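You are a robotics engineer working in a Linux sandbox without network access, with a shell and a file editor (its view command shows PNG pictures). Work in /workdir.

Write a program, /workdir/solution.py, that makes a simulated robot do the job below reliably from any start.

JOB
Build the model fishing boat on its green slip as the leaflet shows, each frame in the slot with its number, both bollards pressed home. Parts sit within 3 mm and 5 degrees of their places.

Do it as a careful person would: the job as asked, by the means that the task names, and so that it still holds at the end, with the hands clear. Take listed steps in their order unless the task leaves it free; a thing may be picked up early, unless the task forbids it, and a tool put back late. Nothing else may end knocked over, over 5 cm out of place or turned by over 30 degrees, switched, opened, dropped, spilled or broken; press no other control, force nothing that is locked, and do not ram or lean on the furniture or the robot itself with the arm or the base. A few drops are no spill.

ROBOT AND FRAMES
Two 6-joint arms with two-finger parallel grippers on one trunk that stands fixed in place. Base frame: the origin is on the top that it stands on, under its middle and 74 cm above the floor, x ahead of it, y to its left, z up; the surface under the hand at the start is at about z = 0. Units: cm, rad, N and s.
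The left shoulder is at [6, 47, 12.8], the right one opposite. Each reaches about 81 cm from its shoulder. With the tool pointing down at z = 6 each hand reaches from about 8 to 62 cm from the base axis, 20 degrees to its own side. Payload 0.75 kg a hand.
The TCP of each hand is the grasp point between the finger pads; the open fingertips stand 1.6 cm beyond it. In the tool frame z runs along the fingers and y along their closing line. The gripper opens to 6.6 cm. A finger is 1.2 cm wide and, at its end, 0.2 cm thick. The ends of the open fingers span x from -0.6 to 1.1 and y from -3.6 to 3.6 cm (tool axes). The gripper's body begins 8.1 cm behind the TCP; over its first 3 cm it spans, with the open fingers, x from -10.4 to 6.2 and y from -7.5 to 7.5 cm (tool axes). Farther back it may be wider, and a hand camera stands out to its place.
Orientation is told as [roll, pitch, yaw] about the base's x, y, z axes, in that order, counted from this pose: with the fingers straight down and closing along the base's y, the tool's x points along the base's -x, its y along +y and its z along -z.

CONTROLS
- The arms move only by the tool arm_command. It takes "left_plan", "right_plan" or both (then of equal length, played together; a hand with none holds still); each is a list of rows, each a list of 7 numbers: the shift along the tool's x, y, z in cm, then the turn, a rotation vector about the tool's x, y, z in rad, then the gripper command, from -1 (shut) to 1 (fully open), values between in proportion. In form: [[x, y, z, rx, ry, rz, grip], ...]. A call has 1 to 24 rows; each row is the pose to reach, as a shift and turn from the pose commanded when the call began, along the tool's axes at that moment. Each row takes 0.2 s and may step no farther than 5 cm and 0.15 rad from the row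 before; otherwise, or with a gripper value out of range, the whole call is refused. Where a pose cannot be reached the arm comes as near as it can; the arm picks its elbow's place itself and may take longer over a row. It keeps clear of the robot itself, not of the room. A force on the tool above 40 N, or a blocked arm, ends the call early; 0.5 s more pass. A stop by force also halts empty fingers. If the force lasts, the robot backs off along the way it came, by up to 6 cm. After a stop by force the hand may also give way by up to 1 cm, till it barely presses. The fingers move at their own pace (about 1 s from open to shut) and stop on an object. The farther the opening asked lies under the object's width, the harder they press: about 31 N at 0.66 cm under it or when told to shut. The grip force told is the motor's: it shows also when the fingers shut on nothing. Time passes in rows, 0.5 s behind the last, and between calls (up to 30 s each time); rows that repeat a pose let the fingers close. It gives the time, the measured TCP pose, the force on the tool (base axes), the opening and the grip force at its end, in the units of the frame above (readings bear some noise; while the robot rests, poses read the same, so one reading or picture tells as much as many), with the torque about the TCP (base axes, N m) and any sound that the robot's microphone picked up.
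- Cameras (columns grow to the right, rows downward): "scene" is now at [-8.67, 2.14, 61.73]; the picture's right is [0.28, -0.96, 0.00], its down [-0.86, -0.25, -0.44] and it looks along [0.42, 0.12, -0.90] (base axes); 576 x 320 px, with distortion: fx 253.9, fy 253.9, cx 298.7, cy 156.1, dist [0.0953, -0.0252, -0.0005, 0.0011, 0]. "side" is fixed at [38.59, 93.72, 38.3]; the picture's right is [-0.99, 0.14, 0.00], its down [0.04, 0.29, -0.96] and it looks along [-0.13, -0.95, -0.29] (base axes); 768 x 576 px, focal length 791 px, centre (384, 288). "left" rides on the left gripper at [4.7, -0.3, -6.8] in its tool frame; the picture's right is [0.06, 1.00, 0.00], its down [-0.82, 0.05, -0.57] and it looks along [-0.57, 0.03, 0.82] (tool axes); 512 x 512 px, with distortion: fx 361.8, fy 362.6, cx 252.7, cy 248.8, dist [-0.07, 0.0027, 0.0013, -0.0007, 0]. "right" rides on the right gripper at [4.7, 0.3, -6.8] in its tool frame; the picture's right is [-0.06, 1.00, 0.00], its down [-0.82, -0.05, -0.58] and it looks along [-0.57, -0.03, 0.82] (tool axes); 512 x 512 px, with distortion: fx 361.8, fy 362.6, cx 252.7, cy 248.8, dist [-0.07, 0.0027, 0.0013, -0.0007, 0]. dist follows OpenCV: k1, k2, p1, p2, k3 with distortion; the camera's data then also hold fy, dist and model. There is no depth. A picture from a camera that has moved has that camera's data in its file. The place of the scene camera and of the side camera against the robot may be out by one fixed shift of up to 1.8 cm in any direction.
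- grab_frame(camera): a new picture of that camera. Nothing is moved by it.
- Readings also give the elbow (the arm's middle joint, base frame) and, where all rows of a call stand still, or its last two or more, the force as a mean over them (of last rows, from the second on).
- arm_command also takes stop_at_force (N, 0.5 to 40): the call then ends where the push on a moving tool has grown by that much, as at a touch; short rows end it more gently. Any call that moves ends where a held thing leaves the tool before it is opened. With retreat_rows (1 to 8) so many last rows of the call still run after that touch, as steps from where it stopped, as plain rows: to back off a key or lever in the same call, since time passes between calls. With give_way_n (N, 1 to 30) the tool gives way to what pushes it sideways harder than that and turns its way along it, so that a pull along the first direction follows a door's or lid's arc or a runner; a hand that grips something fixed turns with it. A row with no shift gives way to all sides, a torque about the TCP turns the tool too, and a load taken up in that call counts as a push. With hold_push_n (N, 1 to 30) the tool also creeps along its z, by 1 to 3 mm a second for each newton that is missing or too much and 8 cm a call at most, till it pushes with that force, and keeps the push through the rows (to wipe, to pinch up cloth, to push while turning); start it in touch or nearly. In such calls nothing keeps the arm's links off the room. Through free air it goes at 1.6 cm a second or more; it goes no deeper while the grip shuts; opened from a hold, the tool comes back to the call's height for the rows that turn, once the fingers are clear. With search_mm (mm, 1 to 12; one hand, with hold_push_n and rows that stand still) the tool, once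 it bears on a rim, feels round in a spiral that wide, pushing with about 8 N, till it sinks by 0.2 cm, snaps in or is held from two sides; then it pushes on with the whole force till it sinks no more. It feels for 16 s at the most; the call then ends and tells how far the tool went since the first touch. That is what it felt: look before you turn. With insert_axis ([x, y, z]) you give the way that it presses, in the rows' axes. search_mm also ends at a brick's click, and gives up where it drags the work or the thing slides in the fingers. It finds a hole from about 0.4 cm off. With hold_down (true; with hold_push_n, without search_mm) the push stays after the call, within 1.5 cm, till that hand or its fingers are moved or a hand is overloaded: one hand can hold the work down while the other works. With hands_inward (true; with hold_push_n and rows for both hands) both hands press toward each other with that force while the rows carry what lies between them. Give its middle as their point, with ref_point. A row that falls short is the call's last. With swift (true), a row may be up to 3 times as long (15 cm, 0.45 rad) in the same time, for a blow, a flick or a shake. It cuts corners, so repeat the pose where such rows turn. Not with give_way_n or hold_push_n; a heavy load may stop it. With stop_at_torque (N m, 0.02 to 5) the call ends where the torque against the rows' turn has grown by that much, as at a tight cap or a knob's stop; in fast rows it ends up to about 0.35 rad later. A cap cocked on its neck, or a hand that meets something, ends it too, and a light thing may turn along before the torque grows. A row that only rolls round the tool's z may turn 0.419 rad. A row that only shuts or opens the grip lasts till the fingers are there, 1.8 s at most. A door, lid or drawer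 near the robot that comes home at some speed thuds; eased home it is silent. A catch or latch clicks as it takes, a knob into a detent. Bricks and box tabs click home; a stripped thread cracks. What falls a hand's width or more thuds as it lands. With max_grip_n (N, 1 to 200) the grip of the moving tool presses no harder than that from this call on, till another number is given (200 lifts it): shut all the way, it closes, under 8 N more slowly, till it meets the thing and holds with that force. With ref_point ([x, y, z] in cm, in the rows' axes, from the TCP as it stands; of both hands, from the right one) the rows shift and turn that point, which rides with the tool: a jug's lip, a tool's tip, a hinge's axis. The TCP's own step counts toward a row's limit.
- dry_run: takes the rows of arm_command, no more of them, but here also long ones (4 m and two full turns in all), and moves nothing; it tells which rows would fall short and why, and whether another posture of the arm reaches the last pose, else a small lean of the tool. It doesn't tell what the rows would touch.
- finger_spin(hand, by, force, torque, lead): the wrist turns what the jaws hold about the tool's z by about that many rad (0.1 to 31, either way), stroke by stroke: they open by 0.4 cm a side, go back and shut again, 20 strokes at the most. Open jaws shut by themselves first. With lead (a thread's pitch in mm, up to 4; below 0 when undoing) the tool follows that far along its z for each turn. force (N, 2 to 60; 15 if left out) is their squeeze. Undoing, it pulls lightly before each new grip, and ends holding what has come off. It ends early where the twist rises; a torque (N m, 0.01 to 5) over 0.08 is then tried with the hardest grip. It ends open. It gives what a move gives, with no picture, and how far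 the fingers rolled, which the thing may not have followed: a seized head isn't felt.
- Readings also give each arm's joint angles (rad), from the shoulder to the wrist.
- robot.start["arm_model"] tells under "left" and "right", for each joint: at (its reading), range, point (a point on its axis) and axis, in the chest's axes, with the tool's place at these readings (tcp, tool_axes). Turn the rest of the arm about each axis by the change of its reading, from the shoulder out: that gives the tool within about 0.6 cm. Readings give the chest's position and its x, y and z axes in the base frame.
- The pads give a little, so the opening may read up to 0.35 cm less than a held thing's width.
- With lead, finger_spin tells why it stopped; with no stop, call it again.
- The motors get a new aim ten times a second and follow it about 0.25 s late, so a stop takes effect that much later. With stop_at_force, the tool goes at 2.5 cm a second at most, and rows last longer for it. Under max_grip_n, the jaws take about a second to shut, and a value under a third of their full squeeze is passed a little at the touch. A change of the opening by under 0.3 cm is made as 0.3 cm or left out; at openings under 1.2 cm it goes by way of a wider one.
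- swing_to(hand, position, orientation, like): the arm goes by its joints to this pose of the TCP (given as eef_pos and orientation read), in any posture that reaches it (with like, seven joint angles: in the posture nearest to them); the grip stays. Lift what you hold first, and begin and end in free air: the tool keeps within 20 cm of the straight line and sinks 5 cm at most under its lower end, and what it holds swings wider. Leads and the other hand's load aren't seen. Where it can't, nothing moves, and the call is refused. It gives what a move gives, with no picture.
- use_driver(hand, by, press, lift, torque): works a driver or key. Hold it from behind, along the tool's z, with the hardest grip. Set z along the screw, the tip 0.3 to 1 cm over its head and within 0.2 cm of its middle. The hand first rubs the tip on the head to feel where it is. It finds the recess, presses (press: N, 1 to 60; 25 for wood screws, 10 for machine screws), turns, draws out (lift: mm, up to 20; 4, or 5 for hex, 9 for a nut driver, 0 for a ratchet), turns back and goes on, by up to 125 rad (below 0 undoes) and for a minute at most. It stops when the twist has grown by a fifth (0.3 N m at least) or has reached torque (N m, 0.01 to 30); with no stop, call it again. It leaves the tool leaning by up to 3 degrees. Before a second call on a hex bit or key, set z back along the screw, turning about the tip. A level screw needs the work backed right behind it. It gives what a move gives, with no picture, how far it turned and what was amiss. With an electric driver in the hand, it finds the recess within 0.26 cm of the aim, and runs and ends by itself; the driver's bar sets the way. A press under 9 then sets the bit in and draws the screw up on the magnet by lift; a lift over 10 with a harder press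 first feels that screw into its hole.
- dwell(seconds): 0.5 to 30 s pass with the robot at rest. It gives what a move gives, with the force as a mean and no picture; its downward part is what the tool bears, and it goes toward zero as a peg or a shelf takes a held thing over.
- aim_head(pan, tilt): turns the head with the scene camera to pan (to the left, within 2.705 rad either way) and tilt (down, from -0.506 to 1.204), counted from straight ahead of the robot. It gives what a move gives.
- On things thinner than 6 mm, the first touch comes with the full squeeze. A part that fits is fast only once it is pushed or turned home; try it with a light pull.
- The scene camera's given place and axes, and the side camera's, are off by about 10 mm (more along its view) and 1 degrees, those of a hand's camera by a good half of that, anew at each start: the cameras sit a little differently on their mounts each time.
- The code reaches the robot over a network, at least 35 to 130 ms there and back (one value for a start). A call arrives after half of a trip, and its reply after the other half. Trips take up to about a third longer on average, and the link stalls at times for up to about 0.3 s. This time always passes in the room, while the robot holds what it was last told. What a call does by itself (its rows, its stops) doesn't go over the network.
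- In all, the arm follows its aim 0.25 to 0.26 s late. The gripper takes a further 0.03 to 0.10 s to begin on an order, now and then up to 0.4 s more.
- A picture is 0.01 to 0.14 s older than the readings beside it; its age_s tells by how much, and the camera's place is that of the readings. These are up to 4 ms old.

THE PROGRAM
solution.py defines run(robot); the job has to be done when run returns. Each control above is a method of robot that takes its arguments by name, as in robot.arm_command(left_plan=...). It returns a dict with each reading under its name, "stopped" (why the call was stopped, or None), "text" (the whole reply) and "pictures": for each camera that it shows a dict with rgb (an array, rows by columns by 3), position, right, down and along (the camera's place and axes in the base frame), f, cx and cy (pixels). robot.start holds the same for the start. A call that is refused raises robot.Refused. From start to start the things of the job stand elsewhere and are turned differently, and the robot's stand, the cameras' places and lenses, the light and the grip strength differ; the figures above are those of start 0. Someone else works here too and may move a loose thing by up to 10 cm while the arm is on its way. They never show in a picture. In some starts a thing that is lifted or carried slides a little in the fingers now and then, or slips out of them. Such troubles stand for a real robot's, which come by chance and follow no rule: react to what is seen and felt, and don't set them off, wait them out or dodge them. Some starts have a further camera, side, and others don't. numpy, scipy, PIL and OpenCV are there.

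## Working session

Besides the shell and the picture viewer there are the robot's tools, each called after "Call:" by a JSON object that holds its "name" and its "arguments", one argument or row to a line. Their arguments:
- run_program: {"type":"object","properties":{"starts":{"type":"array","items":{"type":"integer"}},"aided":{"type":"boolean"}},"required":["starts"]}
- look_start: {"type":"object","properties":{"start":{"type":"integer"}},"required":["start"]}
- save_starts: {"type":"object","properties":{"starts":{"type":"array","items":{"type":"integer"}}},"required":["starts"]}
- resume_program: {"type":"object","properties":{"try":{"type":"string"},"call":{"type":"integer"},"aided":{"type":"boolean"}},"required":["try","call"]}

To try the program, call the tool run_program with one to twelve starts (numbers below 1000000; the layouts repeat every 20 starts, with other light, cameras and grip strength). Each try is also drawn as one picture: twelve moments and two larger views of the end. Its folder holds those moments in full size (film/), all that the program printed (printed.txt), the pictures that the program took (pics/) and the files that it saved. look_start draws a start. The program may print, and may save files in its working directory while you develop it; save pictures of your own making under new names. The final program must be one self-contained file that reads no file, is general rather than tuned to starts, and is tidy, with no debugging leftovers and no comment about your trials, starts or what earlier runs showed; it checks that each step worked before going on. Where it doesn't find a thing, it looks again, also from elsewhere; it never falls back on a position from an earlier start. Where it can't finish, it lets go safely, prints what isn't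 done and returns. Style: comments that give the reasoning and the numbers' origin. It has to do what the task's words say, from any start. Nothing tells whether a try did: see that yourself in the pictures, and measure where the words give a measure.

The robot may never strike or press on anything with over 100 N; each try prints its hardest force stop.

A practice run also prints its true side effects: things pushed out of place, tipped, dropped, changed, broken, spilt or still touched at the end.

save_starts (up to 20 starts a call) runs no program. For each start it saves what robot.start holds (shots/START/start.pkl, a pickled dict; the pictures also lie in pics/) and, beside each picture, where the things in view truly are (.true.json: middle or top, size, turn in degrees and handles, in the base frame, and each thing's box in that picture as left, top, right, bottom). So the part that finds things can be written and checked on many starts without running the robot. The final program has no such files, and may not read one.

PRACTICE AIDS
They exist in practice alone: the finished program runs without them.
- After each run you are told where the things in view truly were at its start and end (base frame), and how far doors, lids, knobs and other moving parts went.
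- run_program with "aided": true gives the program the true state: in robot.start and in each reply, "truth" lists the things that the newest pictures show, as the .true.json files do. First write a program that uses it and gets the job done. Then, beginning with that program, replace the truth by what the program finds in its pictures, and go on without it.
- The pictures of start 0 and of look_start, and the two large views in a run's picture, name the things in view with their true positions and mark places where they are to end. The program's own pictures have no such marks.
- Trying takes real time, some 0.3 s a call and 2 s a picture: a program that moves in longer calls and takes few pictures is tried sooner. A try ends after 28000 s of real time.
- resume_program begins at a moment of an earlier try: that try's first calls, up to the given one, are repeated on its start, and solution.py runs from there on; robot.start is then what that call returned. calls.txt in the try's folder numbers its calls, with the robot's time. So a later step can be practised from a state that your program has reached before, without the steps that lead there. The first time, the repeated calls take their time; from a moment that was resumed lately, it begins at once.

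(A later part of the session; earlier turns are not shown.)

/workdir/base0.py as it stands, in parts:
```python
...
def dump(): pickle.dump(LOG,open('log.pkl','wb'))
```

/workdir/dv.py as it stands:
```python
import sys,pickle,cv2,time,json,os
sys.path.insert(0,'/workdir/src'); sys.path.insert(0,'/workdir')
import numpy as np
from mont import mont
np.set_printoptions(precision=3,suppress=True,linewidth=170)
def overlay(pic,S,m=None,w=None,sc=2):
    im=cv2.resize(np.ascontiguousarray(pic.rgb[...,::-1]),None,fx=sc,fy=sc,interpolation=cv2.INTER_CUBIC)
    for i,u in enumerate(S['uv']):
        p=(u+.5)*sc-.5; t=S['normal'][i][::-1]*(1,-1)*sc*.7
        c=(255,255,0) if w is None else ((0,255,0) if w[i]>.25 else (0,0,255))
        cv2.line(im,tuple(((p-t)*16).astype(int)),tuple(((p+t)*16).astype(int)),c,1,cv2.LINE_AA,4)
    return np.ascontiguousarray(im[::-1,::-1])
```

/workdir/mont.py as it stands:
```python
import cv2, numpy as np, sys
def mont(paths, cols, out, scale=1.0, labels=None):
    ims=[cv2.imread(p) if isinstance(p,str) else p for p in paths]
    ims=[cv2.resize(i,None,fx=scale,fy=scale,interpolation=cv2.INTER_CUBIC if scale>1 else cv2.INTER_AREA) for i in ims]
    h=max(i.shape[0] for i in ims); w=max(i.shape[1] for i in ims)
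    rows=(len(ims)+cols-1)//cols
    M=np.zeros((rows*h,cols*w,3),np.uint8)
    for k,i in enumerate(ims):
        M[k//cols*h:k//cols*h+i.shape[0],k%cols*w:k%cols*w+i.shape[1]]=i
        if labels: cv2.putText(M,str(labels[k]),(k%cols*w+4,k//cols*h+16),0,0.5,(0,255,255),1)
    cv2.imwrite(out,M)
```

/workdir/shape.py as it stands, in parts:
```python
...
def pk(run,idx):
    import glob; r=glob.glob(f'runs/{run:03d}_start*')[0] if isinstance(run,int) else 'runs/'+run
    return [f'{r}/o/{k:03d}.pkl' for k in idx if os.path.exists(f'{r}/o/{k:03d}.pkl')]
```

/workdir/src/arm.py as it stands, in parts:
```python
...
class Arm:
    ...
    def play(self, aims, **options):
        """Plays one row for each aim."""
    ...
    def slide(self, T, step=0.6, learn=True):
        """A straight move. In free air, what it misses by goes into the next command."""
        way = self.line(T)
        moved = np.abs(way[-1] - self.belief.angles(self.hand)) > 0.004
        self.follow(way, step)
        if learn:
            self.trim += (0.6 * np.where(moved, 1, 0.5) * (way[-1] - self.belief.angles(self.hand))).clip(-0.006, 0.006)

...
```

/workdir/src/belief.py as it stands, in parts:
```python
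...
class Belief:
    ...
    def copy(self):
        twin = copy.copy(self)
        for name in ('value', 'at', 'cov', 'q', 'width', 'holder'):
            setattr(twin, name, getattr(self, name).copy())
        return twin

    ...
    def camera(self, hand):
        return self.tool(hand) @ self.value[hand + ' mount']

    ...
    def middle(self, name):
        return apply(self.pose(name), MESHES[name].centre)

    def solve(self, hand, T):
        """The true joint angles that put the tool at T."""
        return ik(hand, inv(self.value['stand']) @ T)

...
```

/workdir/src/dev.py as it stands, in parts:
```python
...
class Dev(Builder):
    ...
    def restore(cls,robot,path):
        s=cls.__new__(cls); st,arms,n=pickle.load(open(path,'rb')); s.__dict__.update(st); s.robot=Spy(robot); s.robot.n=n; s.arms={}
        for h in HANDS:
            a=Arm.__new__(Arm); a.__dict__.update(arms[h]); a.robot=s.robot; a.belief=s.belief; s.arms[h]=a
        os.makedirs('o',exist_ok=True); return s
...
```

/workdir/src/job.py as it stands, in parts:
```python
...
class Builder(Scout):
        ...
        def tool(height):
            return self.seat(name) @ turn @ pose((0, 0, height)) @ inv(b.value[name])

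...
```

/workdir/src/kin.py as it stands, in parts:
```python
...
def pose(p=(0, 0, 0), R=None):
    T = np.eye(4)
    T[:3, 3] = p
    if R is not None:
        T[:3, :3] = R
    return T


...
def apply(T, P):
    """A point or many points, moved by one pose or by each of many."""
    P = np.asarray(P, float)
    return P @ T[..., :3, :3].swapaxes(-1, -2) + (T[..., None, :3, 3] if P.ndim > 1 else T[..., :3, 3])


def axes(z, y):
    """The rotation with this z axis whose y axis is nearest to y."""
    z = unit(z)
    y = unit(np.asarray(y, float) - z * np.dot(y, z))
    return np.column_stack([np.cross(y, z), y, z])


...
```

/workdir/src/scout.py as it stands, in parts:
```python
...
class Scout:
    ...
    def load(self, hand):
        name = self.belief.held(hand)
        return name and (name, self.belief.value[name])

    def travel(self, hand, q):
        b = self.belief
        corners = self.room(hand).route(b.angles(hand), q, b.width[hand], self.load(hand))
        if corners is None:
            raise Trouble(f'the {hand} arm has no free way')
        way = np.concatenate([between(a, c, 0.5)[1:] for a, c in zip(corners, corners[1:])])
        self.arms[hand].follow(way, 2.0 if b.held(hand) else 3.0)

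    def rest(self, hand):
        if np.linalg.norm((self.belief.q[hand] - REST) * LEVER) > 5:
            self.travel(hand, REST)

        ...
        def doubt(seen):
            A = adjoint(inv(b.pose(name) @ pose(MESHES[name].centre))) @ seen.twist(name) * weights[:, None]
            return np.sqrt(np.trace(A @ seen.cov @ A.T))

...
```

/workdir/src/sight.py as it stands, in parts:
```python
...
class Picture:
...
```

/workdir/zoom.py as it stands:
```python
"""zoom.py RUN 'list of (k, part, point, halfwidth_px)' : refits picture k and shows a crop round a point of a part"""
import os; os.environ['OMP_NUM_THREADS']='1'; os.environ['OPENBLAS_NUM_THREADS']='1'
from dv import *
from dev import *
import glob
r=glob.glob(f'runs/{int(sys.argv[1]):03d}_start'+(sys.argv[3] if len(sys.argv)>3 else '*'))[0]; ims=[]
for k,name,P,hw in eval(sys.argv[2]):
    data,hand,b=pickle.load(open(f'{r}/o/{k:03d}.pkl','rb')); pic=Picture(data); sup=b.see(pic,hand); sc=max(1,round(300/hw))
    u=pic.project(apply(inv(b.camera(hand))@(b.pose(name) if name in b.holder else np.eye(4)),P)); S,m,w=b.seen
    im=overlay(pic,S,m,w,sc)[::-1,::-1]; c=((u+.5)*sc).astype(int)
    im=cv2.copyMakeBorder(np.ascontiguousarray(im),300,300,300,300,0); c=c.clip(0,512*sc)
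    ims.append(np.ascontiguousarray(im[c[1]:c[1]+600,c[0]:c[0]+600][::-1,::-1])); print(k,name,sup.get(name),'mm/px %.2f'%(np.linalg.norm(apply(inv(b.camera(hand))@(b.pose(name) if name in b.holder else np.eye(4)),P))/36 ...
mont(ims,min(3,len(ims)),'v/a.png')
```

View /workdir/v/a.png

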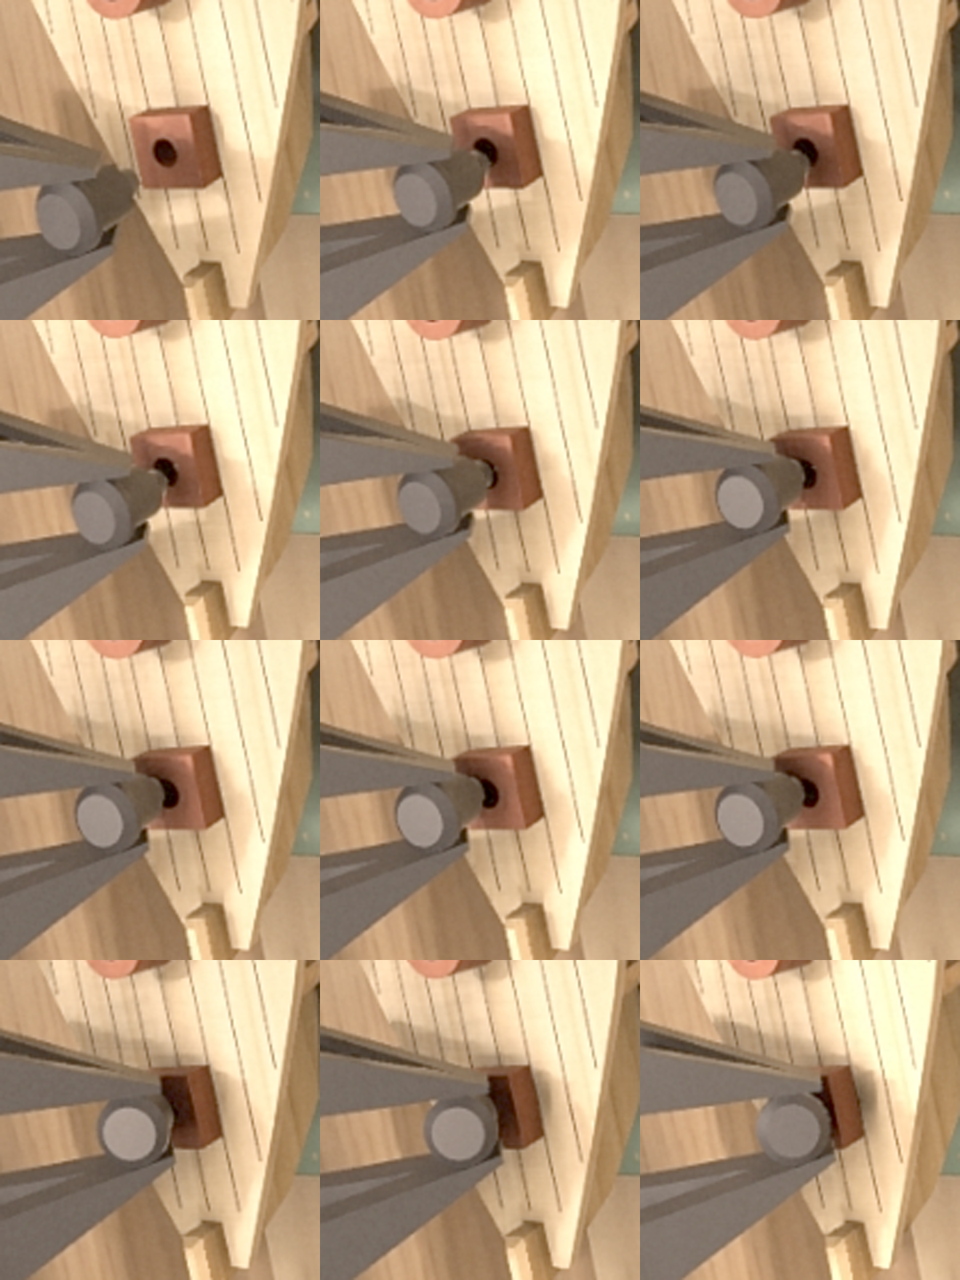

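```bash
cd /workdir && cat > s2.py <<'E'
from shape import *
n='bollard 1'; G0=None
for f in pk(19,[64,65,66,67,68])+pk(20,range(0,8)):
    data,hand,b=pickle.load(open(f,'rb')); pic=Picture(data); sup=b.see(pic,hand)
    T=inv(b.tool('right'))@b.pose(n)
    d=b.doubt(n,'right',apply(b.pose(n),(0,0,0)))
    print(f[5:8],f[-7:-4],hand,'tip',(apply(T,(0,0,0))*10).round(1),'head',(apply(T,(0,0,2))*10).round(1),'sd',(d[:3]*10).round(2),np.degrees(d[3:5]).round(1),sup.get(n), 'dist %.1f'%np.linalg.norm(b.camera(hand)[:3,3]-b.middle(n)))
E
python s2.py; python g1.py; python zoom.py 20 "[(k,'deck',(0,-13,1.5),60) for k in (0,1,3,4,5,7)]"
```

```text
019 064 right tip [-10.    1.9  50.6] head [ 7.5  1.9 40.8] sd [0.3  0.23 0.39] [4.2 2.1] (np.float64(0.926829268292683), np.int64(41)) dist 13.3
019 065 right tip [-9.5  0.6 32.9] head [ 7.9  0.6 23.1] sd [0.24 0.2  0.28] [3.6 1.8] (np.float64(0.8695652173913043), np.int64(46)) dist 11.7
019 066 right tip [-9.7  0.6 18.5] head [7.7 0.  8.7] sd [0.71 0.38 0.59] [3.7 2.1] (np.float64(0.675), np.int64(40)) dist 10.4
019 067 left tip [-9.5  1.  18.3] head [ 7.9 -0.1  8.4] sd [0.2  0.36 0.18] [1.3 2.2] (np.float64(0.5641025641025641), np.int64(39)) dist 10.8
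019 068 left tip [-7.8  0.1 17.8] head [ 9.7 -0.6  8.2] sd [0.7  1.06 0.28] [1.1 2.9] (np.float64(0.44776119402985076), np.int64(67)) dist 10.4
020 000 right tip [-9.4  0.7 18.6] head [7.8 0.  8.5] sd [0.39 0.24 0.6 ] [1. 1.] (np.float64(0.6304347826086957), np.int64(46)) dist 10.4
020 001 left tip [-9.6  0.7 18.9] head [7.7 0.  8.9] sd [0.25 0.21 0.2 ] [0.9 0.8] (np.float64(0.7931034482758621), np.int64(29)) dist 15.7
020 002 left tip [-9.6  0.7 19. ] head [ 7.6 -0.   8.9] sd [0.24 0.2  0.17] [0.8 0.8] (np.float64(0.5769230769230769), np.int64(26)) dist 16.6
020 003 left tip [-9.6  0.7 19. ] head [ 7.7 -0.   8.9] sd [0.22 0.2  0.16] [0.8 0.8] (np.float64(0.625), np.int64(24)) dist 16.7
020 004 left tip [-9.6  0.7 19. ] head [ 7.7 -0.   8.9] sd [0.22 0.19 0.15] [0.7 0.8] (np.float64(0.6), np.int64(25)) dist 16.7
020 005 left tip [-9.   0.4 20.5] head [6.8 0.4 8.2] sd [1.58 0.75 1.95] [2.1 2. ] (np.float64(0.6785714285714286), np.int64(28)) dist 16.8
020 006 left tip [-8.5  0.2 20.4] head [7.5 0.2 8.4] sd [1.21 0.58 1.29] [1.5 1.7] (np.float64(0.6153846153846154), np.int64(26)) dist 16.9
020 007 left tip [-8.6  0.2 20.5] head [7.3 0.2 8.4] sd [1.03 0.54 1.18] [1.5 1.7] (np.float64(0.68), np.int64(25)) dist 16.8
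0 [23.  5.  0.]
   bollard 1 l -75:1.9 -60:1.5 -45:0.9 -30:0.6 -15:0.5 15:0.5 30:0.6 45:0.9 60:1.6
   bollard 1 r -90:2.3 -75:1.5 -60:1.1 -45:0.8 -30:0.5 -15:0.4 0:0.4 15:0.4 30:0.6 45:0.8 60:1.1 75:1.5
   bollard 2 l -90:2.9 -75:1.4 -60:1.1 -45:0.8 -30:0.5 -15:0.4 0:0.3 15:0.4 30:0.6 45:0.8 60:1.1 75:1.4
   bollard 2 r 
1 [28. -5.  0.]
   bollard 1 l -75:2.3 -60:1.5 -45:0.9 45:1.0 60:1.6
   bollard 1 r -90:2.5 -75:1.4 -60:1.0 -45:0.8 -30:0.6 -15:0.4 0:0.3 15:0.4 30:0.6 45:0.8 60:1.1 75:1.4
   bollard 2 l -90:2.7 -75:1.4 -60:1.0 -45:0.8 -30:0.5 -15:0.4 0:0.4 15:0.4 30:0.5 45:0.8 60:1.0 75:1.4
   bollard 2 r -60:1.7 -45:0.9 -30:0.6 -15:0.8 15:0.7 30:0.7 45:0.9
3 [ 23. -10.   0.]
   bollard 1 l -45:1.2 45:1.6
   bollard 1 r -90:2.6 -75:1.4 -60:1.1 -45:0.8 -30:0.6 -15:0.4 0:0.3 15:0.4 30:0.6 45:0.8 60:1.1 75:1.4
   bollard 2 l -90:2.8 -75:1.5 -60:1.1 -45:0.8 -30:0.6 -15:0.4 0:0.4 15:0.4 30:0.6 45:0.9 60:1.1 75:1.4
   bollard 2 r -75:3.2 -60:2.0 -45:1.4 -30:0.6 -15:0.4 0:0.5 15:0.5 30:0.6 45:1.4 60:2.0 75:3.9
4 [ 28. -10.   0.]
   bollard 1 l -60:2.1
   bollard 1 r -90:2.7 -75:1.4 -60:1.1 -45:0.8 -30:0.6 -15:0.4 0:0.3 15:0.4 30:0.6 45:0.8 60:1.1 75:1.4
   bollard 2 l -90:2.6 -75:1.4 -60:1.0 -45:0.8 -30:0.5 -15:0.4 0:0.4 15:0.4 30:0.6 45:0.8 60:1.0 75:1.4
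   bollard 2 r -60:1.1 -45:0.8 -30:0.6 -15:0.4 15:0.5 30:0.6 45:0.8 60:1.3
5 [23.  0.  0.]
   bollard 1 l -60:2.0 -45:0.9 -30:0.6 30:0.7 45:0.9
   bollard 1 r -90:2.3 -75:1.4 -60:1.0 -45:0.8 -30:0.5 -15:0.4 0:0.4 15:0.4 30:0.5 45:0.8 60:1.0 75:1.4
   bollard 2 l -90:2.9 -75:1.4 -60:1.0 -45:0.8 -30:0.5 -15:0.4 0:0.4 15:0.4 30:0.5 45:0.8 60:1.0 75:1.4
   bollard 2 r -30:0.6 30:1.3
8 [28.  5.  0.]
   bollard 1 l -75:1.7 -60:1.2 -45:0.9 -30:0.6 -15:0.6 15:0.6 30:0.7 45:0.9 60:1.5
   bollard 1 r -90:2.3 -75:1.4 -60:1.0 -45:0.8 -30:0.5 -15:0.4 0:0.4 15:0.4 30:0.5 45:0.8 60:1.0 75:1.4
   bollard 2 l -90:2.7 -75:1.4 -60:1.1 -45:0.8 -30:0.6 -15:0.4 0:0.3 15:0.4 30:0.6 45:0.8 60:1.1 75:1.4
   bollard 2 r 
13 [28.  0.  0.]
   bollard 1 l -75:2.4 -60:1.4 -45:0.9 -30:0.7 30:0.7 45:0.9 60:1.5
   bollard 1 r -90:2.4 -75:1.4 -60:1.0 -45:0.8 -30:0.5 -15:0.4 0:0.4 15:0.4 30:0.5 45:0.8 60:1.0 75:1.4
   bollard 2 l -90:2.7 -75:1.4 -60:1.0 -45:0.8 -30:0.5 -15:0.4 0:0.4 15:0.4 30:0.6 45:0.8 60:1.0 75:1.4
   bollard 2 r -45:2.0 -30:0.7 45:1.4
18 [23. -5.  0.]
   bollard 1 l -60:2.0 -45:0.9 30:2.2 45:1.0
   bollard 1 r -90:2.4 -75:1.4 -60:1.0 -45:0.8 -30:0.5 -15:0.4 0:0.3 15:0.4 30:0.5 45:0.8 60:1.1 75:1.4
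   bollard 2 l -90:2.8 -75:1.4 -60:1.0 -45:0.8 -30:0.5 -15:0.4 0:0.4 15:0.4 30:0.6 45:0.8 60:1.1 75:1.4
   bollard 2 r -30:0.6 -15:0.5 15:0.5 30:0.7
0 deck (np.float64(0.98125), np.int64(160)) mm/px 0.35 zoom 5
1 deck (np.float64(0.8723897911832946), np.int64(431)) mm/px 0.48 zoom 5
3 deck (np.float64(0.8623188405797102), np.int64(414)) mm/px 0.48 zoom 5
4 deck (np.float64(0.875), np.int64(416)) mm/px 0.48 zoom 5
5 deck (np.float64(0.8679706601466992), np.int64(409)) mm/px 0.48 zoom 5
7 deck (np.float64(0.8170731707317073), np.int64(410)) mm/px 0.48 zoom 5
```

View /workdir/v/a.png

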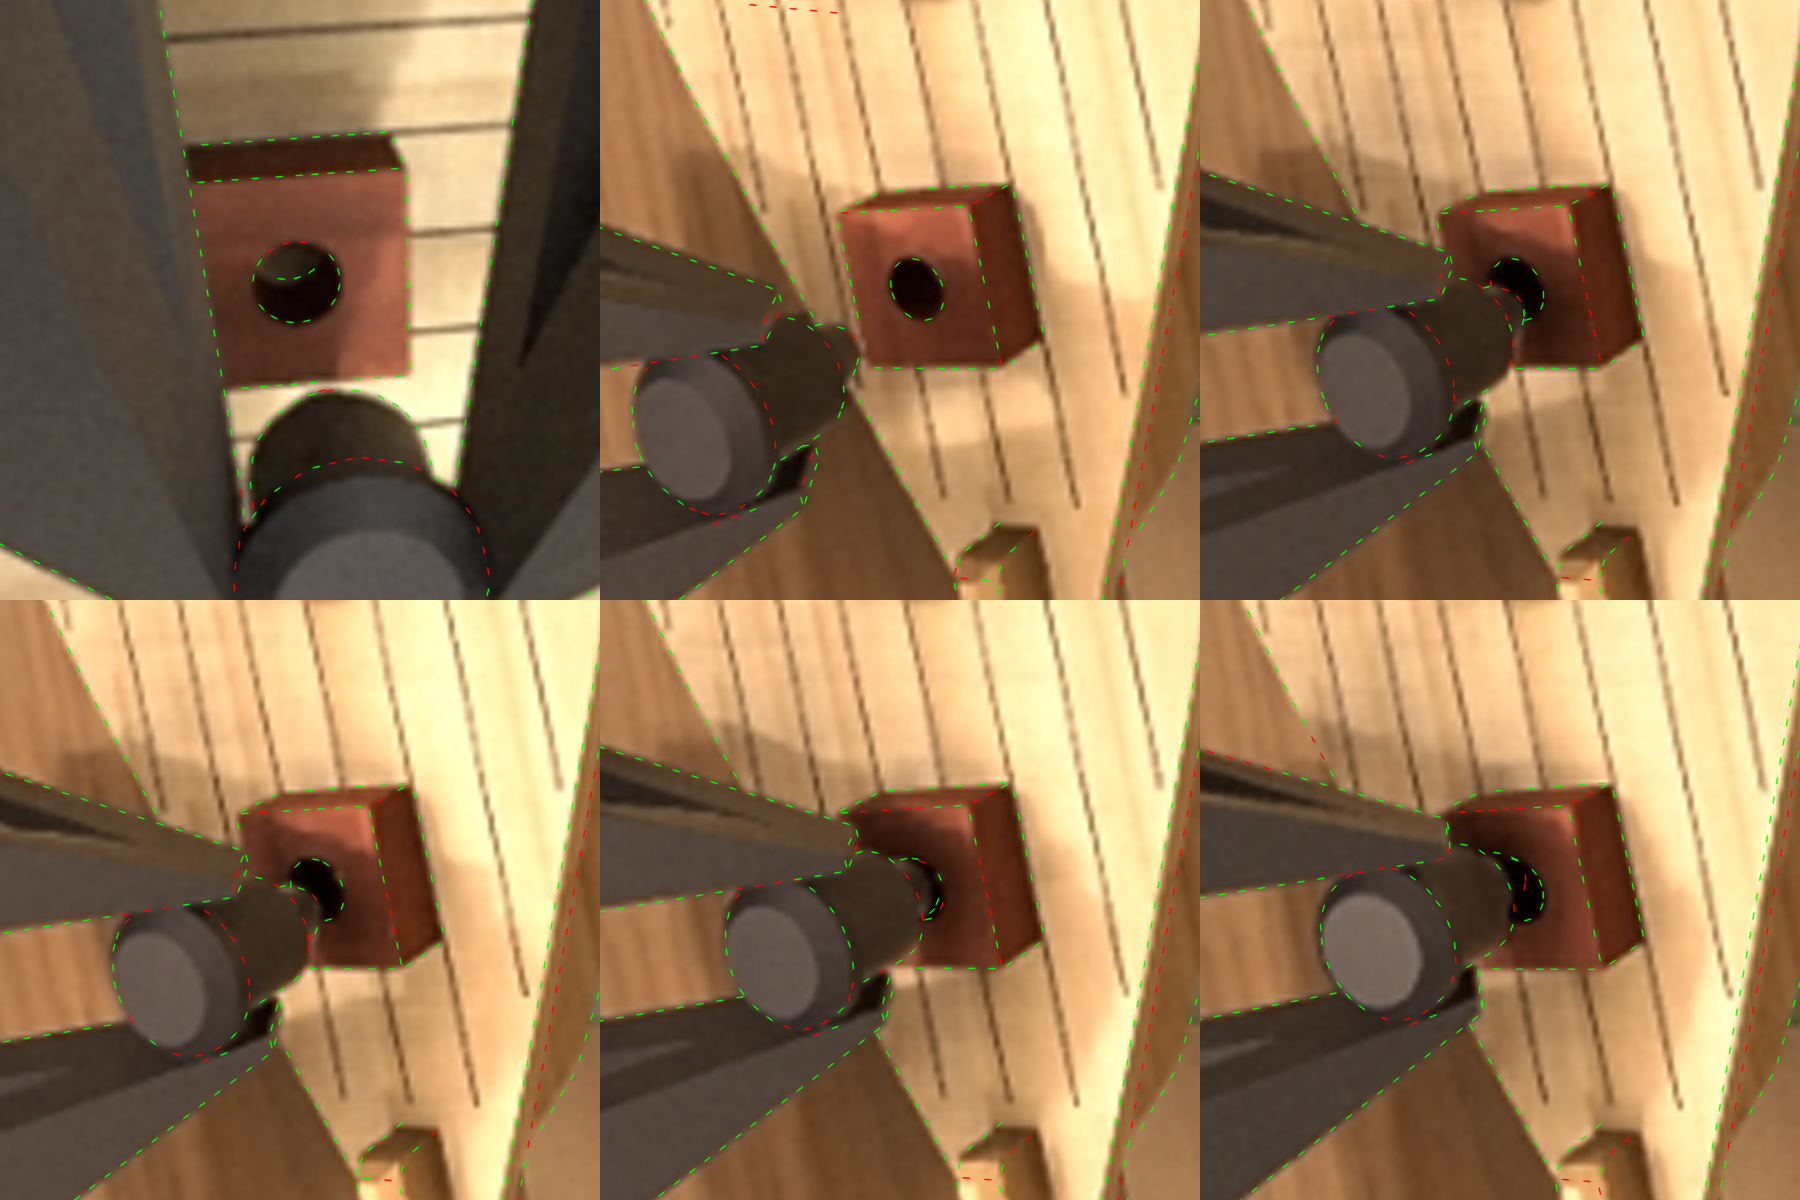

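```bash
cd /workdir && cat src/sight.py; cat > s3.py <<'E'
from shape import *
n='bollard 1'
B=[pickle.load(open(f,'rb'))[2] for f in pk(20,range(1,13))]
G=B[3].value[n]
for b in B:
    T=inv(b.pose('deck')@pose(JOINTS[n][1]))@b.tool('right')@G
    print((T[:3,3]*10).round(1),np.degrees(T[:2,2]).round(1),b.q['right'].round(4))
E
python s3.py
```

```text
import cv2
from mesh import *


THIRD = np.full(3, 1 / 3, np.float32)


class Picture:
    def __init__(self, data):
        self.rgb = data['rgb']
        self.soft = cv2.GaussianBlur(self.rgb.astype(np.float32), (0, 0), 0.7)
        self.logs = {}
        self.f = np.array([data['f'], data.get('fy', data['f'])])
        self.c = np.array([data['cx'], data['cy']])
        self.dist = np.array(data.get('dist', np.zeros(5)), float)
        self.size = np.array(self.rgb.shape[1::-1])
        self.told = pose(data['position'], Rot.from_matrix(
            np.column_stack([data['right'], data['down'], data['along']])).as_matrix())
        self.span = np.abs(self.rays(np.array([[0, 0], self.size]))[:, :2]).max(0)

    def project(self, Q):
        depth = Q[..., 2].clip(1e-3)
        x, y = Q[..., 0] / depth, Q[..., 1] / depth
        k1, k2, p1, p2, k3 = self.dist.tolist()
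        r2 = (x * x + y * y).clip(max=3)
        s = 1 + r2 * (k1 + r2 * (k2 + r2 * k3))
        return np.stack([x * s + 2 * p1 * x * y + p2 * (r2 + 2 * x * x),
                         y * s + 2 * p2 * x * y + p1 * (r2 + 2 * y * y)], -1) * self.f + self.c

    def blurred(self, scale):
        if scale not in self.logs:
            self.logs[scale] = np.log(cv2.GaussianBlur(self.soft, (0, 0), 0.45 * scale) + 12)
        return self.logs[scale]

    def rays(self, uv):
        flat = (np.asarray(uv, float).reshape(-1, 1, 2) - self.c) / self.f
        return np.insert(cv2.undistortPoints(flat, np.eye(3), self.dist)[:, 0], 2, 1, axis=1)


class View:
    """The meshes as one camera sees them."""

    def __init__(self, picture, camera, bodies):
        self.picture, self.camera = picture, camera
        to_camera = inv(camera)
        self.names, tris, paints, ups, owners, edges, ends, owner = [], [], [], [], [], [], [], []
        self.walls = np.array([[1, 0, picture.span[0]], [-1, 0, picture.span[0]],
                               [0, 1, picture.span[1]], [0, -1, picture.span[1]]])
        self.walls /= np.linalg.norm(self.walls, axis=1, keepdims=True)
        for name, mesh, T in bodies:
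            C = to_camera @ T
            if (self.walls @ apply(C, mesh.centre)).min() < -mesh.radius:
                continue
            V = apply(C, mesh.V)
            front = ((mesh.N @ C[:3, :3].T) * V[mesh.F[:, 0]]).sum(1) < 0
            a, b = front[mesh.E[:, 2]], front[mesh.E[:, 3]]
            E = mesh.E[(a != b) | (a & b & mesh.sharp), :2]
            tris.append(V[mesh.F[front]])
            paints.append(mesh.paint[front])
            ups.append(mesh.N[front] @ T[2, :3])
            owners.append(np.full(front.sum(), len(self.names)))
            edges.append(V[E])
            ends.append(E)
            owner.append(np.full(len(E), len(self.names)))
            self.names.append(name)
        tris = np.concatenate(tris)
        keep = (tris @ self.walls.T).max(1).min(1) > 0
        self.tris, self.paint, self.up, self.tri_owner = tris[keep], *(np.concatenate(x)[keep] for x in (paints, ups, owners))
        self.edges, self.ends, self.edge_owner = map(np.concatenate, (edges, ends, owner))
        a, b, c = self.tris.transpose(1, 0, 2)
        self.sides = np.stack([np.cross(b, a), np.cross(c, b), np.cross(a, c)], 1)
        self.volume = (self.sides[:, 0] * c).sum(1)
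        flat = self.tris[..., :2] / self.tris[..., 2:].clip(1e-3)
        self.lo, self.hi = flat.min(1).astype(np.float32), flat.max(1).astype(np.float32)

    def cast(self, rays, shifts=(0,), margin=0.0):
        """Depth and face of the first hit of each ray, for each of a few small shifts of the rays."""
        x, y = rays[:, :1].astype(np.float32), rays[:, 1:2].astype(np.float32)
        lo, hi = self.lo - np.float32(margin), self.hi + np.float32(margin)
        i, f = np.nonzero((x > lo[:, 0]) & (x < hi[:, 0]) & (y > lo[:, 1]) & (y < hi[:, 1]))
        out = []
        for shift in shifts:
            w = np.einsum('nij,nj->ni', self.sides[f], (rays + shift)[i])
            hit = w.min(1) >= 0
            z = self.volume[f[hit]] / w[hit].sum(1).clip(1e-12)
            order = np.argsort(-z)
            depth, face = np.full(len(rays), 1e3), np.full(len(rays), -1)
            depth[i[hit][order]], face[i[hit][order]] = z[order], f[hit][order]
            out.append((depth, face))
        return out

    def shade(self, face):
        return LOG_COLOUR[self.paint[face]] + np.log(0.5 + 0.5 * self.up[face].clip(-0.4, 1))[:, None]

    def sample_of(self, owners, gap):
        """At most some 300 samples of these bodies."""
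        S = self.sample(4, gap, owners)
        return pick(S, slice(None, None, len(S['P']) // 300 + 1))

    def sample(self, spacing, gap=2.0, owners=None):
        """Points on the visible edges, with what the model expects on either side."""
        pic = self.picture
        A, B = self.edges[:, 0], self.edges[:, 1]
        da, db = A @ self.walls.T - 0.02, B @ self.walls.T - 0.02
        cut = da / np.where(da == db, 1, da - db)
        t0, t1 = np.where(da < 0, cut, 0).max(1), np.where(db < 0, cut, 1).min(1)
        wanted = True if owners is None else np.isin(self.edge_owner, owners)
        e = np.flatnonzero(wanted & (t1 > t0) & ~((da < 0) & (db < 0)).any(1))
        A, B, t0, t1 = A[e], B[e], t0[e], t1[e]
        P0, P1 = A + (B - A) * t0[:, None], A + (B - A) * t1[:, None]
        length = np.linalg.norm(P0[:, :2] / P0[:, 2:] - P1[:, :2] / P1[:, 2:], axis=1) * pic.f[0]
        count = np.diff(np.round(np.r_[0, np.cumsum(length / spacing)])).astype(int)
        k = np.repeat(np.arange(len(e)), count)
        s = (np.arange(len(k)) - (np.cumsum(count) - count)[k] + 0.5) / count[k]
        s = s * P0[k, 2] / (s * P0[k, 2] + (1 - s) * P1[k, 2])
        t = t0[k] + (t1 - t0)[k] * s
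        along = (B - A)[k]
        Q = A[k] + along * t[:, None]
        uv = pic.project(Q)
        ok = (uv > 4).all(1) & (uv < pic.size - 5).all(1) & (Q[:, 2] > 1.5)
        k, t, along, Q, uv = k[ok], t[ok], along[ok], Q[ok], uv[ok]
        motion = np.stack([pic.project(Q + 1e-3 * axis) - uv for axis in np.eye(3)], 2) * 1e3
        normal = np.einsum('nij,nj->ni', motion, along)[:, ::-1] * (1, -1)
        normal /= np.linalg.norm(normal, axis=1, keepdims=True).clip(1e-9)
        step = np.insert(normal * gap / pic.f, 2, 0, axis=1)
        (depth, _), (z0, f0), (z1, f1) = self.cast(Q / Q[:, 2:], (0, -step, step), 1.25 * gap / pic.f[0])
        owner = self.edge_owner[e[k]]
        hidden = (depth < Q[:, 2] - 0.04)
        for z, f in ((z0, f0), (z1, f1)):
            hidden |= (z < Q[:, 2] - 0.6) & (self.tri_owner[f] != owner)
        unknown = (f0 < 0) | (f1 < 0) | (self.paint[f0] == PAINT['unknown']) | (self.paint[f1] == PAINT['unknown'])
        expect = np.where(unknown[:, None], 0, self.shade(f1) - self.shade(f0))
        blank = ~unknown & (np.abs(expect).max(1) < 0.03) & (np.abs(z1 - z0) < 0.4) & (np.abs(self.up[f0]) > 0.9)
        blank |= (self.paint[f0] == PAINT['robot']) & (self.paint[f1] == PAINT['robot']) & (f0 >= 0) & (f1 >= 0)
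        ok = ~hidden & ~blank
        pull = np.einsum('nij,ni->nj', motion, normal) @ self.camera[:3, :3].T
        P = apply(self.camera, Q)
        return dict(uv=uv[ok], normal=normal[ok], expect=expect[ok], owner=owner[ok], P=P[ok], unknown=unknown[ok],
                    twist=np.hstack([pull, np.cross(P, pull)])[ok], ends=self.ends[e[k]][ok], t=t[ok])


def likeness(step, expect, unknown):
    """How well a step in log colour across an edge agrees with the step that the model expects."""
    light, want_light = step @ THIRD, expect @ THIRD
    tint, want_tint = step - light[..., None], expect - want_light[..., None]
    tinted = np.linalg.norm(want_tint, axis=-1)
    by_tint = np.einsum('...c,...c', tint, 2.0 * want_tint / tinted.clip(0.2)[..., None])
    by_tint = np.where(unknown, np.sqrt(np.einsum('...c,...c', tint, tint)), by_tint)
    trust = ((np.abs(want_light) - 0.1) / 0.4).clip(0, 1)
    by_light = np.maximum(light * (np.sign(want_light) * (0.7 + 0.3 * trust)), np.abs(light) * (0.7 * (1 - trust)))
    return (by_tint + by_light * (1 - 0.6 * (tinted / 0.4).clip(0, 1))).clip(0)


def agreement(picture, camera, S, twists, scale):
    """Share of the sampled edges that the picture shows, for each of many motions of the samples."""
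    centre = S['P'].mean(0)
    turn = Rot.from_rotvec(twists[:, 3:]).as_matrix()
    shift = centre + twists[:, :3] + np.cross(twists[:, 3:], centre) - camera[:3, 3]
    Q = (S['P'] - centre) @ (turn.transpose(0, 2, 1) @ camera[:3, :3]) + (shift @ camera[:3, :3])[:, None]
    uv = picture.project(Q.astype(np.float32)).astype(np.float32)
    across = (S['normal'] * scale).astype(np.float32)
    a, b = (cv2.remap(picture.blurred(scale), uv + k * across, None, cv2.INTER_LINEAR, borderMode=cv2.BORDER_REPLICATE)
            for k in (-1, 1))
    expect = S['expect'].astype(np.float32)
    s = likeness(b - a, expect, S['unknown'])
    full = 0.1 + 0.3 * np.linalg.norm(expect, axis=1)
    return (s / (s + full)) @ full / full.sum()


def search(picture, camera, samples, spread, rng, count=600):
    """The motion spread @ u (u about standard normal) that lays the samples best on the picture's edges.

    samples(scale) gives the edge samples for a blur of that many pixels; the blur shrinks with the swarm."""
    S = samples(2)
    pixels = np.linalg.svd(S['twist'] @ spread / np.sqrt(len(S['P'])), full_matrices=False)
    size, ways = pixels[1], pixels[2]
    swarm = rng.standard_normal((2 * count, len(size))) * 1.3
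    swarm[0] = 0
    for scale in (8, 6, 4, 3, 2, 1.5):
        if scale > max(size[0], 2):
            continue
        S = samples(scale)
        score = agreement(picture, camera, S, swarm @ ways @ spread.T, scale) - 0.002 * (swarm ** 2).sum(1)
        best = swarm[np.argsort(-score)[:count // 20]]
        swarm = np.repeat(best, 20, axis=0)
        jitter = rng.standard_normal(swarm.shape) * np.minimum(0.4 * scale / size.clip(1e-6), 0.5)
        jitter[::20] = 0
        swarm += jitter
    return best[0] @ ways, score.max()


def pick(S, keep):
    return {key: value[keep] for key, value in S.items()}


def edge_profiles(picture, S, reach):
    """How much the picture looks like each sample's edge at each offset along its normal."""
    d = np.arange(-reach - 2, reach + 3, dtype=np.float32)
    n = S['normal'].astype(np.float32)
    line = S['uv'].astype(np.float32)[:, None] + n[:, None] * d[:, None]
    side = (n[:, ::-1] * np.float32((1.5, -1.5)))[:, None]
    I = sum(cv2.remap(picture.soft, line + k * side, None, cv2.INTER_LINEAR, borderMode=cv2.BORDER_REPLICATE)
            for k in (-1, 0, 1)) / 3
    level = (I[:, 4:] + I[:, :-4]) / 2 + 12
    G = (I[:, 3:-1] - I[:, 1:-3]) / level
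    strength = likeness(G, S['expect'][:, None], S['unknown'][:, None])
    raw = strength * level.mean(2)
    mid, before, after = raw[:, 1:-1], raw[:, :-2], raw[:, 2:]
    peak = (mid > before) & (mid >= after)
    where = d[3:-3] + 0.5 * (before - after) / np.minimum(before + after - 2 * mid, -1e-6) * peak
    s = strength[:, 1:-1]
    return where, np.where(peak, s * s / (s * s + 0.08 ** 2), 0)


def match(where, score, offset, width):
    """The likeliest edge near each predicted offset, and its weight."""
    fit = score * np.exp(-0.5 * ((where - offset[:, None]) / np.reshape(width, (-1, 1))) ** 2)
    k = fit.argmax(1)
    rows = np.arange(len(k))
    best = fit[rows, k]
    return where[rows, k], best * best / (fit.sum(1) + 1e-6)
[ 2.2 -0.1 22.7] [-0.5 -0.2] [ 1.594  0.105  2.066 -1.152  1.323 -0.972]
[ 1.4 -0.6 11.3] [-0.5 -0.2] [ 1.597  0.124  2.086 -1.164  1.306 -0.944]
[ 0.7 -0.8 10. ] [-0.1  0.2] [ 1.598  0.124  2.086 -1.159  1.304 -0.951]
[ 0.4 -0.7 10.1] [-0.   0.3] [ 1.599  0.124  2.084 -1.157  1.304 -0.956]
[0.5 0.9 7.9] [-0.  -0.4] [ 1.599  0.129  2.087 -1.164  1.295 -0.937]
[-2.7  0.6  6.9] [6.4 1.6] [ 1.565  0.104  2.044 -1.044  1.263 -1.08 ]
[-1.9  1.2  6.9] [6.3 1.4] [ 1.564  0.106  2.042 -1.047  1.265 -1.073]
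[-2.3  1.2  7.2] [6.1 1.4] [ 1.564  0.106  2.042 -1.047  1.265 -1.073]
[-1.7  1.1  7.2] [6.3 1.3] [ 1.561  0.108  2.037 -1.042  1.267 -1.075]
[-0.5  1.8  5.3] [6.5 1.3] [ 1.553  0.113  2.035 -1.038  1.258 -1.079]
[3.9 1.3 4.1] [7.4 0.7] [ 1.559  0.117  2.05  -1.07   1.258 -1.04 ]
[4.7 1.3 2.5] [7.4 1.4] [ 1.557  0.122  2.049 -1.072  1.258 -1.049]
```

```bash
cd /workdir && cat hys.py; ls old; grep -n "off" runs/016_start5/printed.txt | cut -c1-130 | head -70; grep -c off runs/019_start5/printed.txt; grep "off" runs/019_start5/printed.txt | cut -c1-130
```

```text
import sys,pickle,cv2,numpy as np
sys.path.insert(0,'src')
from kin import *
from mont import mont
ims=[]
for f in sys.argv[1:]:
  for h,q0,seq in pickle.load(open(f,'rb')):
    qc=np.array([s[1] for s in seq])-q0; qm=np.array([s[2] for s in seq])-q0; qi=np.array([ik(h,s[3],60.59) for s in seq])-q0
    for j in range(6):
        im=np.full((220,300,3),255,np.uint8); P=lambda a,b:(int(150+a*3000),int(110-b*2300))
        cv2.line(im,P(-.05,-.05),P(.05,.05),(200,200,200))
        for k in range(len(seq)-1):
            cv2.line(im,P(qc[k,j],qm[k,j]),P(qc[k+1,j],qm[k+1,j]),(255,0,0) if k<60 else (0,180,0)); cv2.circle(im,P(qc[k,j],qi[k,j]),1,(0,0,255))
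        ims.append(im)
    print(h,'up',(qc-qm)[55:61].mean(0).round(4),(qc-qm)[12:15].mean(0).round(4),'down',(qc-qm)[35:45].mean(0).round(4),'noise',np.std(qm-qi,axis=0).round(4))
mont(ims,6,'v/a.png')
print(np.array([s[2] for s in seq[:30]]))
dims.json
kin.py
kit_param.py
src_ctx3
18:      off [[2.9, -0.2, 58.3], [2.9, -0.3, 58.3]] [0.5, -1.7, 3.9]
19:      off [[1.2, -0.5, 56.3], [1.2, -0.5, 56.3]] [0.9, 1.0, 1.3]
20:      off [[0.1, 0.7, 57.1], [0.1, 0.7, 57.1]] [-0.1, -1.5, 3.8]
22:      off [[0.1, -1.3, 47.6], [0.1, -1.3, 47.6]] [1.2, -1.9, 3.0]
24:      off [[0.3, 0.3, 30.6], [0.3, 0.3, 30.5]] [1.2, -1.0, 3.4]
26:      off [[-0.2, -0.0, 19.4], [-0.2, -0.0, 19.4]] [0.6, -0.5, 3.6]
28:      off [[-0.3, 0.0, 0.3], [-0.3, -0.0, 0.3]] [-2.3, -0.1, 12.9]
48:      off [[-0.3, -0.8, 56.9], [-0.3, -0.8, 56.9]] [-0.4, 1.7, 1.4]
50:      off [[-0.0, -1.1, 48.5], [-0.0, -1.1, 48.5]] [-0.1, -0.6, 4.2]
52:      off [[-0.3, -1.3, 31.1], [-0.3, -1.3, 31.1]] [-0.8, -1.8, 4.2]
53:      off [[0.9, 0.2, 32.2], [0.9, 0.2, 32.2]] [1.3, -1.3, 3.1]
55:      off [[0.3, -0.1, 20.7], [0.3, -0.0, 20.7]] [0.3, -0.6, 3.5]
57:      off [[-0.2, -0.1, 0.8], [-0.2, -0.1, 0.8]] [-2.7, -0.5, 12.3]
77:      off [[0.4, -1.7, 57.0], [0.4, -1.7, 57.0]] [-1.4, 1.6, 1.5]
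78:      off [[1.2, -0.6, 57.1], [1.2, -0.6, 57.1]] [0.7, -6.5, 2.8]
79:      off [[-0.0, -0.1, 56.9], [-0.0, -0.1, 56.9]] [1.1, -5.4, 2.7]
81:      off [[0.2, -0.2, 45.8], [0.2, -0.2, 45.6]] [0.5, -0.5, 2.0]
83:      off [[-0.2, -0.3, 28.8], [-0.2, -0.3, 28.8]] [-0.9, -1.7, 3.1]
85:      off [[-0.3, -0.5, 24.3], [-0.3, -0.5, 24.3]] [-0.8, -2.2, 8.3]
86:      off [[0.4, 0.2, 30.0], [0.4, 0.2, 30.0]] [0.7, -4.0, 2.5]
88:      off [[-0.3, 0.9, 20.4], [-0.3, 0.8, 20.4]] [0.1, -0.2, 2.8]
90:      off [[-0.8, 0.3, -0.7], [-0.8, 0.2, -0.6]] [-1.1, -0.2, 6.9]
110:      off [[0.4, -1.3, 57.4], [0.4, -1.4, 57.5]] [1.1, -9.8, 2.7]
111:      off [[2.5, -0.0, 59.2], [2.5, -0.1, 59.2]] [1.7, -6.7, 2.5]
112:      off [[1.3, -0.1, 55.1], [1.3, -0.1, 55.1]] [1.4, -5.6, 1.8]
113:      off [[1.7, 0.6, 55.5], [1.7, 0.5, 55.4]] [1.7, -7.0, 2.8]
114:      off [[0.9, 0.5, 56.8], [0.9, 0.5, 56.8]] [0.8, -6.3, 2.5]
116:      off [[0.4, -0.5, 47.7], [0.4, -0.6, 47.7]] [0.8, -5.1, 2.4]
118:      off [[-0.1, -1.5, 32.3], [-0.1, -1.5, 32.2]] [0.1, 3.5, 4.0]
119:      off [[-0.8, 0.2, 30.9], [-0.8, 0.2, 30.9]] [0.4, -0.8, 2.6]
121:      off [[-0.7, 0.4, 18.8], [-0.7, 0.4, 18.8]] [1.0, -2.6, 2.3]
123:      off [[-0.8, 0.1, -0.5], [-0.8, 0.0, -0.4]] [-0.5, -3.8, 10.4]
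143:      off [[-0.3, -1.9, 53.8], [-0.3, -1.9, 53.8]] [2.9, -19.9, 4.1]
144:      off [[0.9, -0.1, 56.1], [0.9, -0.2, 56.1]] [3.5, -18.1, 3.5]
146:      off [[-0.5, -0.5, 45.7], [-0.5, -0.5, 45.8]] [3.5, -18.9, 1.9]
148:      off [[0.4, -0.7, 31.5], [0.4, -0.7, 31.5]] [3.1, -18.2, 2.8]
150:      off [[-0.0, 0.0, 23.4], [-0.0, -0.1, 23.3]] [0.9, -4.0, 2.7]
152:      off [[-0.8, 0.3, -0.3], [-0.8, 0.3, -0.2]] [0.1, -1.1, 3.7]
181:      off [[1.2, 1.8, 54.2], [1.2, 1.7, 54.2]] [-0.7, -0.1, 2.7]
182:      off [[0.1, -0.4, 56.3], [0.1, -0.4, 56.3]] [-0.4, 0.7, 3.3]
184:      off [[-0.4, 0.7, 45.8], [-0.4, 0.8, 45.9]] [-0.6, 1.4, 3.7]
186:      off [[-0.4, -0.3, 30.6], [-0.4, -0.2, 30.6]] [-0.4, 0.8, 3.8]
188:      off [[-0.5, -0.6, 20.5], [-0.5, -0.5, 20.5]] [-0.6, 1.6, 2.5]
190:      off [[-0.8, -0.2, 1.5], [-0.8, -0.2, 1.6]] [-1.4, 1.8, 8.7]
210:      off [[-0.7, -1.1, 13.3], [-0.5, -1.1, 13.6]] [0.2, -1.3, 2.4]
211:      off [[-0.3, -0.5, 13.4], [-1.0, -0.5, 13.8]] [0.4, -2.4, 2.8]
213:      off [[-0.2, 0.2, 2.6], [-0.6, 0.2, 3.7]] [0.7, -0.6, 4.1]
215:      off [[0.6, -0.1, -0.8], [0.3, -0.1, -1.3]] [-0.8, 1.3, 5.2]
235:      off [[0.1, -1.1, 12.7], [-0.2, -1.1, 13.4]] [-0.1, -1.1, 2.8]
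236:      off [[0.4, -1.0, 12.6], [-0.1, -1.0, 13.4]] [1.9, -3.3, 3.4]
238:      off [[-0.1, 0.7, 1.6], [-0.7, 0.7, 1.3]] [0.0, 1.8, 2.1]
240:      off [[-0.5, 0.6, -0.6], [-0.9, 0.6, -1.4]] [-0.3, 0.2, 5.3]
264:      off [[-0.7, 0.3, 20.9], [0.8, 0.3, 19.7]] [-0.4, 0.6, 2.6]
266:      off [[0.5, 1.4, 11.4], [0.7, 1.4, 9.2]] [0.5, 1.3, 3.0]
267:      off [[1.1, -0.2, 18.4], [0.5, -0.2, 18.6]] [2.0, 4.0, 2.7]
268:      off [[0.9, -0.7, 17.1], [0.5, -0.7, 17.2]] [2.8, 6.2, 1.5]
270:      off [[0.1, 0.2, 7.2], [-0.4, 0.2, 6.9]] [-1.0, -4.4, 0.5]
272:      off [[-0.4, 0.7, 1.4], [-0.8, 0.7, -0.4]] [-0.8, 0.4, 6.5]
17
      off [[-1.4, -0.1, 12.8], [-1.6, 0.1, 13.1]] [2.2, 5.1, 3.9]
      off [[0.2, -0.3, 11.7], [0.4, -0.4, 12.0]] [2.3, 7.0, 4.3]
      off [[1.0, 0.4, 3.6], [1.0, 0.5, 3.7]] [1.1, 3.4, 3.5]
      off [[0.7, 0.1, 0.1], [0.9, -0.1, -0.4]] [-0.1, 1.4, 3.7]
      off [[-0.7, -1.2, 14.3], [-0.6, -1.3, 14.1]] [-3.2, -10.4, -2.9]
      off [[0.5, 1.0, 14.2], [0.4, 1.1, 13.9]] [2.4, 3.9, 2.6]
      off [[-0.2, 0.5, 14.1], [-0.1, 0.4, 14.0]] [1.4, 2.1, 3.0]
      off [[-0.2, -0.5, 0.6], [-0.2, -0.6, 0.6]] [-2.6, -8.3, 0.7]
      off [[-0.2, -0.6, 0.4], [-0.2, -0.6, 0.4]] [2.9, 5.9, 10.8]
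      off [[-1.9, -0.7, 20.3], [-1.9, -0.7, 20.3]] [-1.0, 1.7, 3.8]
      off [[-0.2, 0.0, 14.0], [-0.2, 0.0, 14.0]] [3.0, 6.2, 3.1]
      off [[-0.3, -0.5, 7.9], [-0.3, -0.5, 7.9]] [0.4, -2.4, 1.7]
      off [[-0.2, 0.4, -0.1], [-0.2, 0.4, -0.1]] [2.7, 6.0, 7.8]
      off [[-0.8, 1.2, 15.7], [-0.5, 1.0, 15.9]] [-3.9, -13.4, -3.9]
      off [[-0.1, -0.6, 13.2], [-0.2, -0.5, 13.3]] [3.2, 8.6, 3.9]
      off [[0.7, 1.7, -0.0], [0.3, 1.9, -0.0]] [1.9, 7.8, 1.4]
      off [[0.8, 0.7, -1.4], [0.6, 0.9, -1.4]] [-4.0, -12.9, -2.3]
```

```bash
cd /workdir && cat > solution.py <<'E'
import sys; sys.path.insert(0,'/workdir/src')
from dev import *
def run(robot):
  try:
    s=Dev.restore(robot,'/workdir/runs/020_start5/ck_above.pkl'); b=s.belief; rng=np.random.default_rng(1); out=[]
    def walk(hand,n):
        arm=s.arms[hand]; a0=arm.aim.copy(); seq=[]; v=np.ones(6)
        for k in range(n):
            v=np.where(rng.random(6)<.3,-v,v); v=np.where(np.abs(arm.aim-a0)>.028,-np.sign(arm.aim-a0),v)
            step=v*np.array([.009,.014,.012,.01,.01,.012])*rng.random(6)**1.3*(rng.random(6)<.85)
            rows=int(rng.choice([1,1,3])); a=arm.aim
            if k%15==14: step*=0
            arm.play([a+step*(i+1)/rows for i in range(rows)]); r=arm.reply
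            seq.append((arm.aim.copy(),b.q[hand].copy(),rows,r['t'],np.array(r[hand+'_joint angles']),np.array(r[hand+'_eef_pos']),np.array(r[hand+'_orientation']),np.array(r[hand+'_contact_force'])))
        out.append((hand,seq))
    s.arms['right'].slide(pose(3*EZ)@b.tool('right')); s.rest('left'); walk('right',130)
    s.travel('left',b.solve('left',pose((0,12,22),axes(-EZ,EX)))); walk('left',130)
    pickle.dump(out,open('walk.pkl','wb'))
  finally: print(' '*3200)
E
```

```text
(no output)
```

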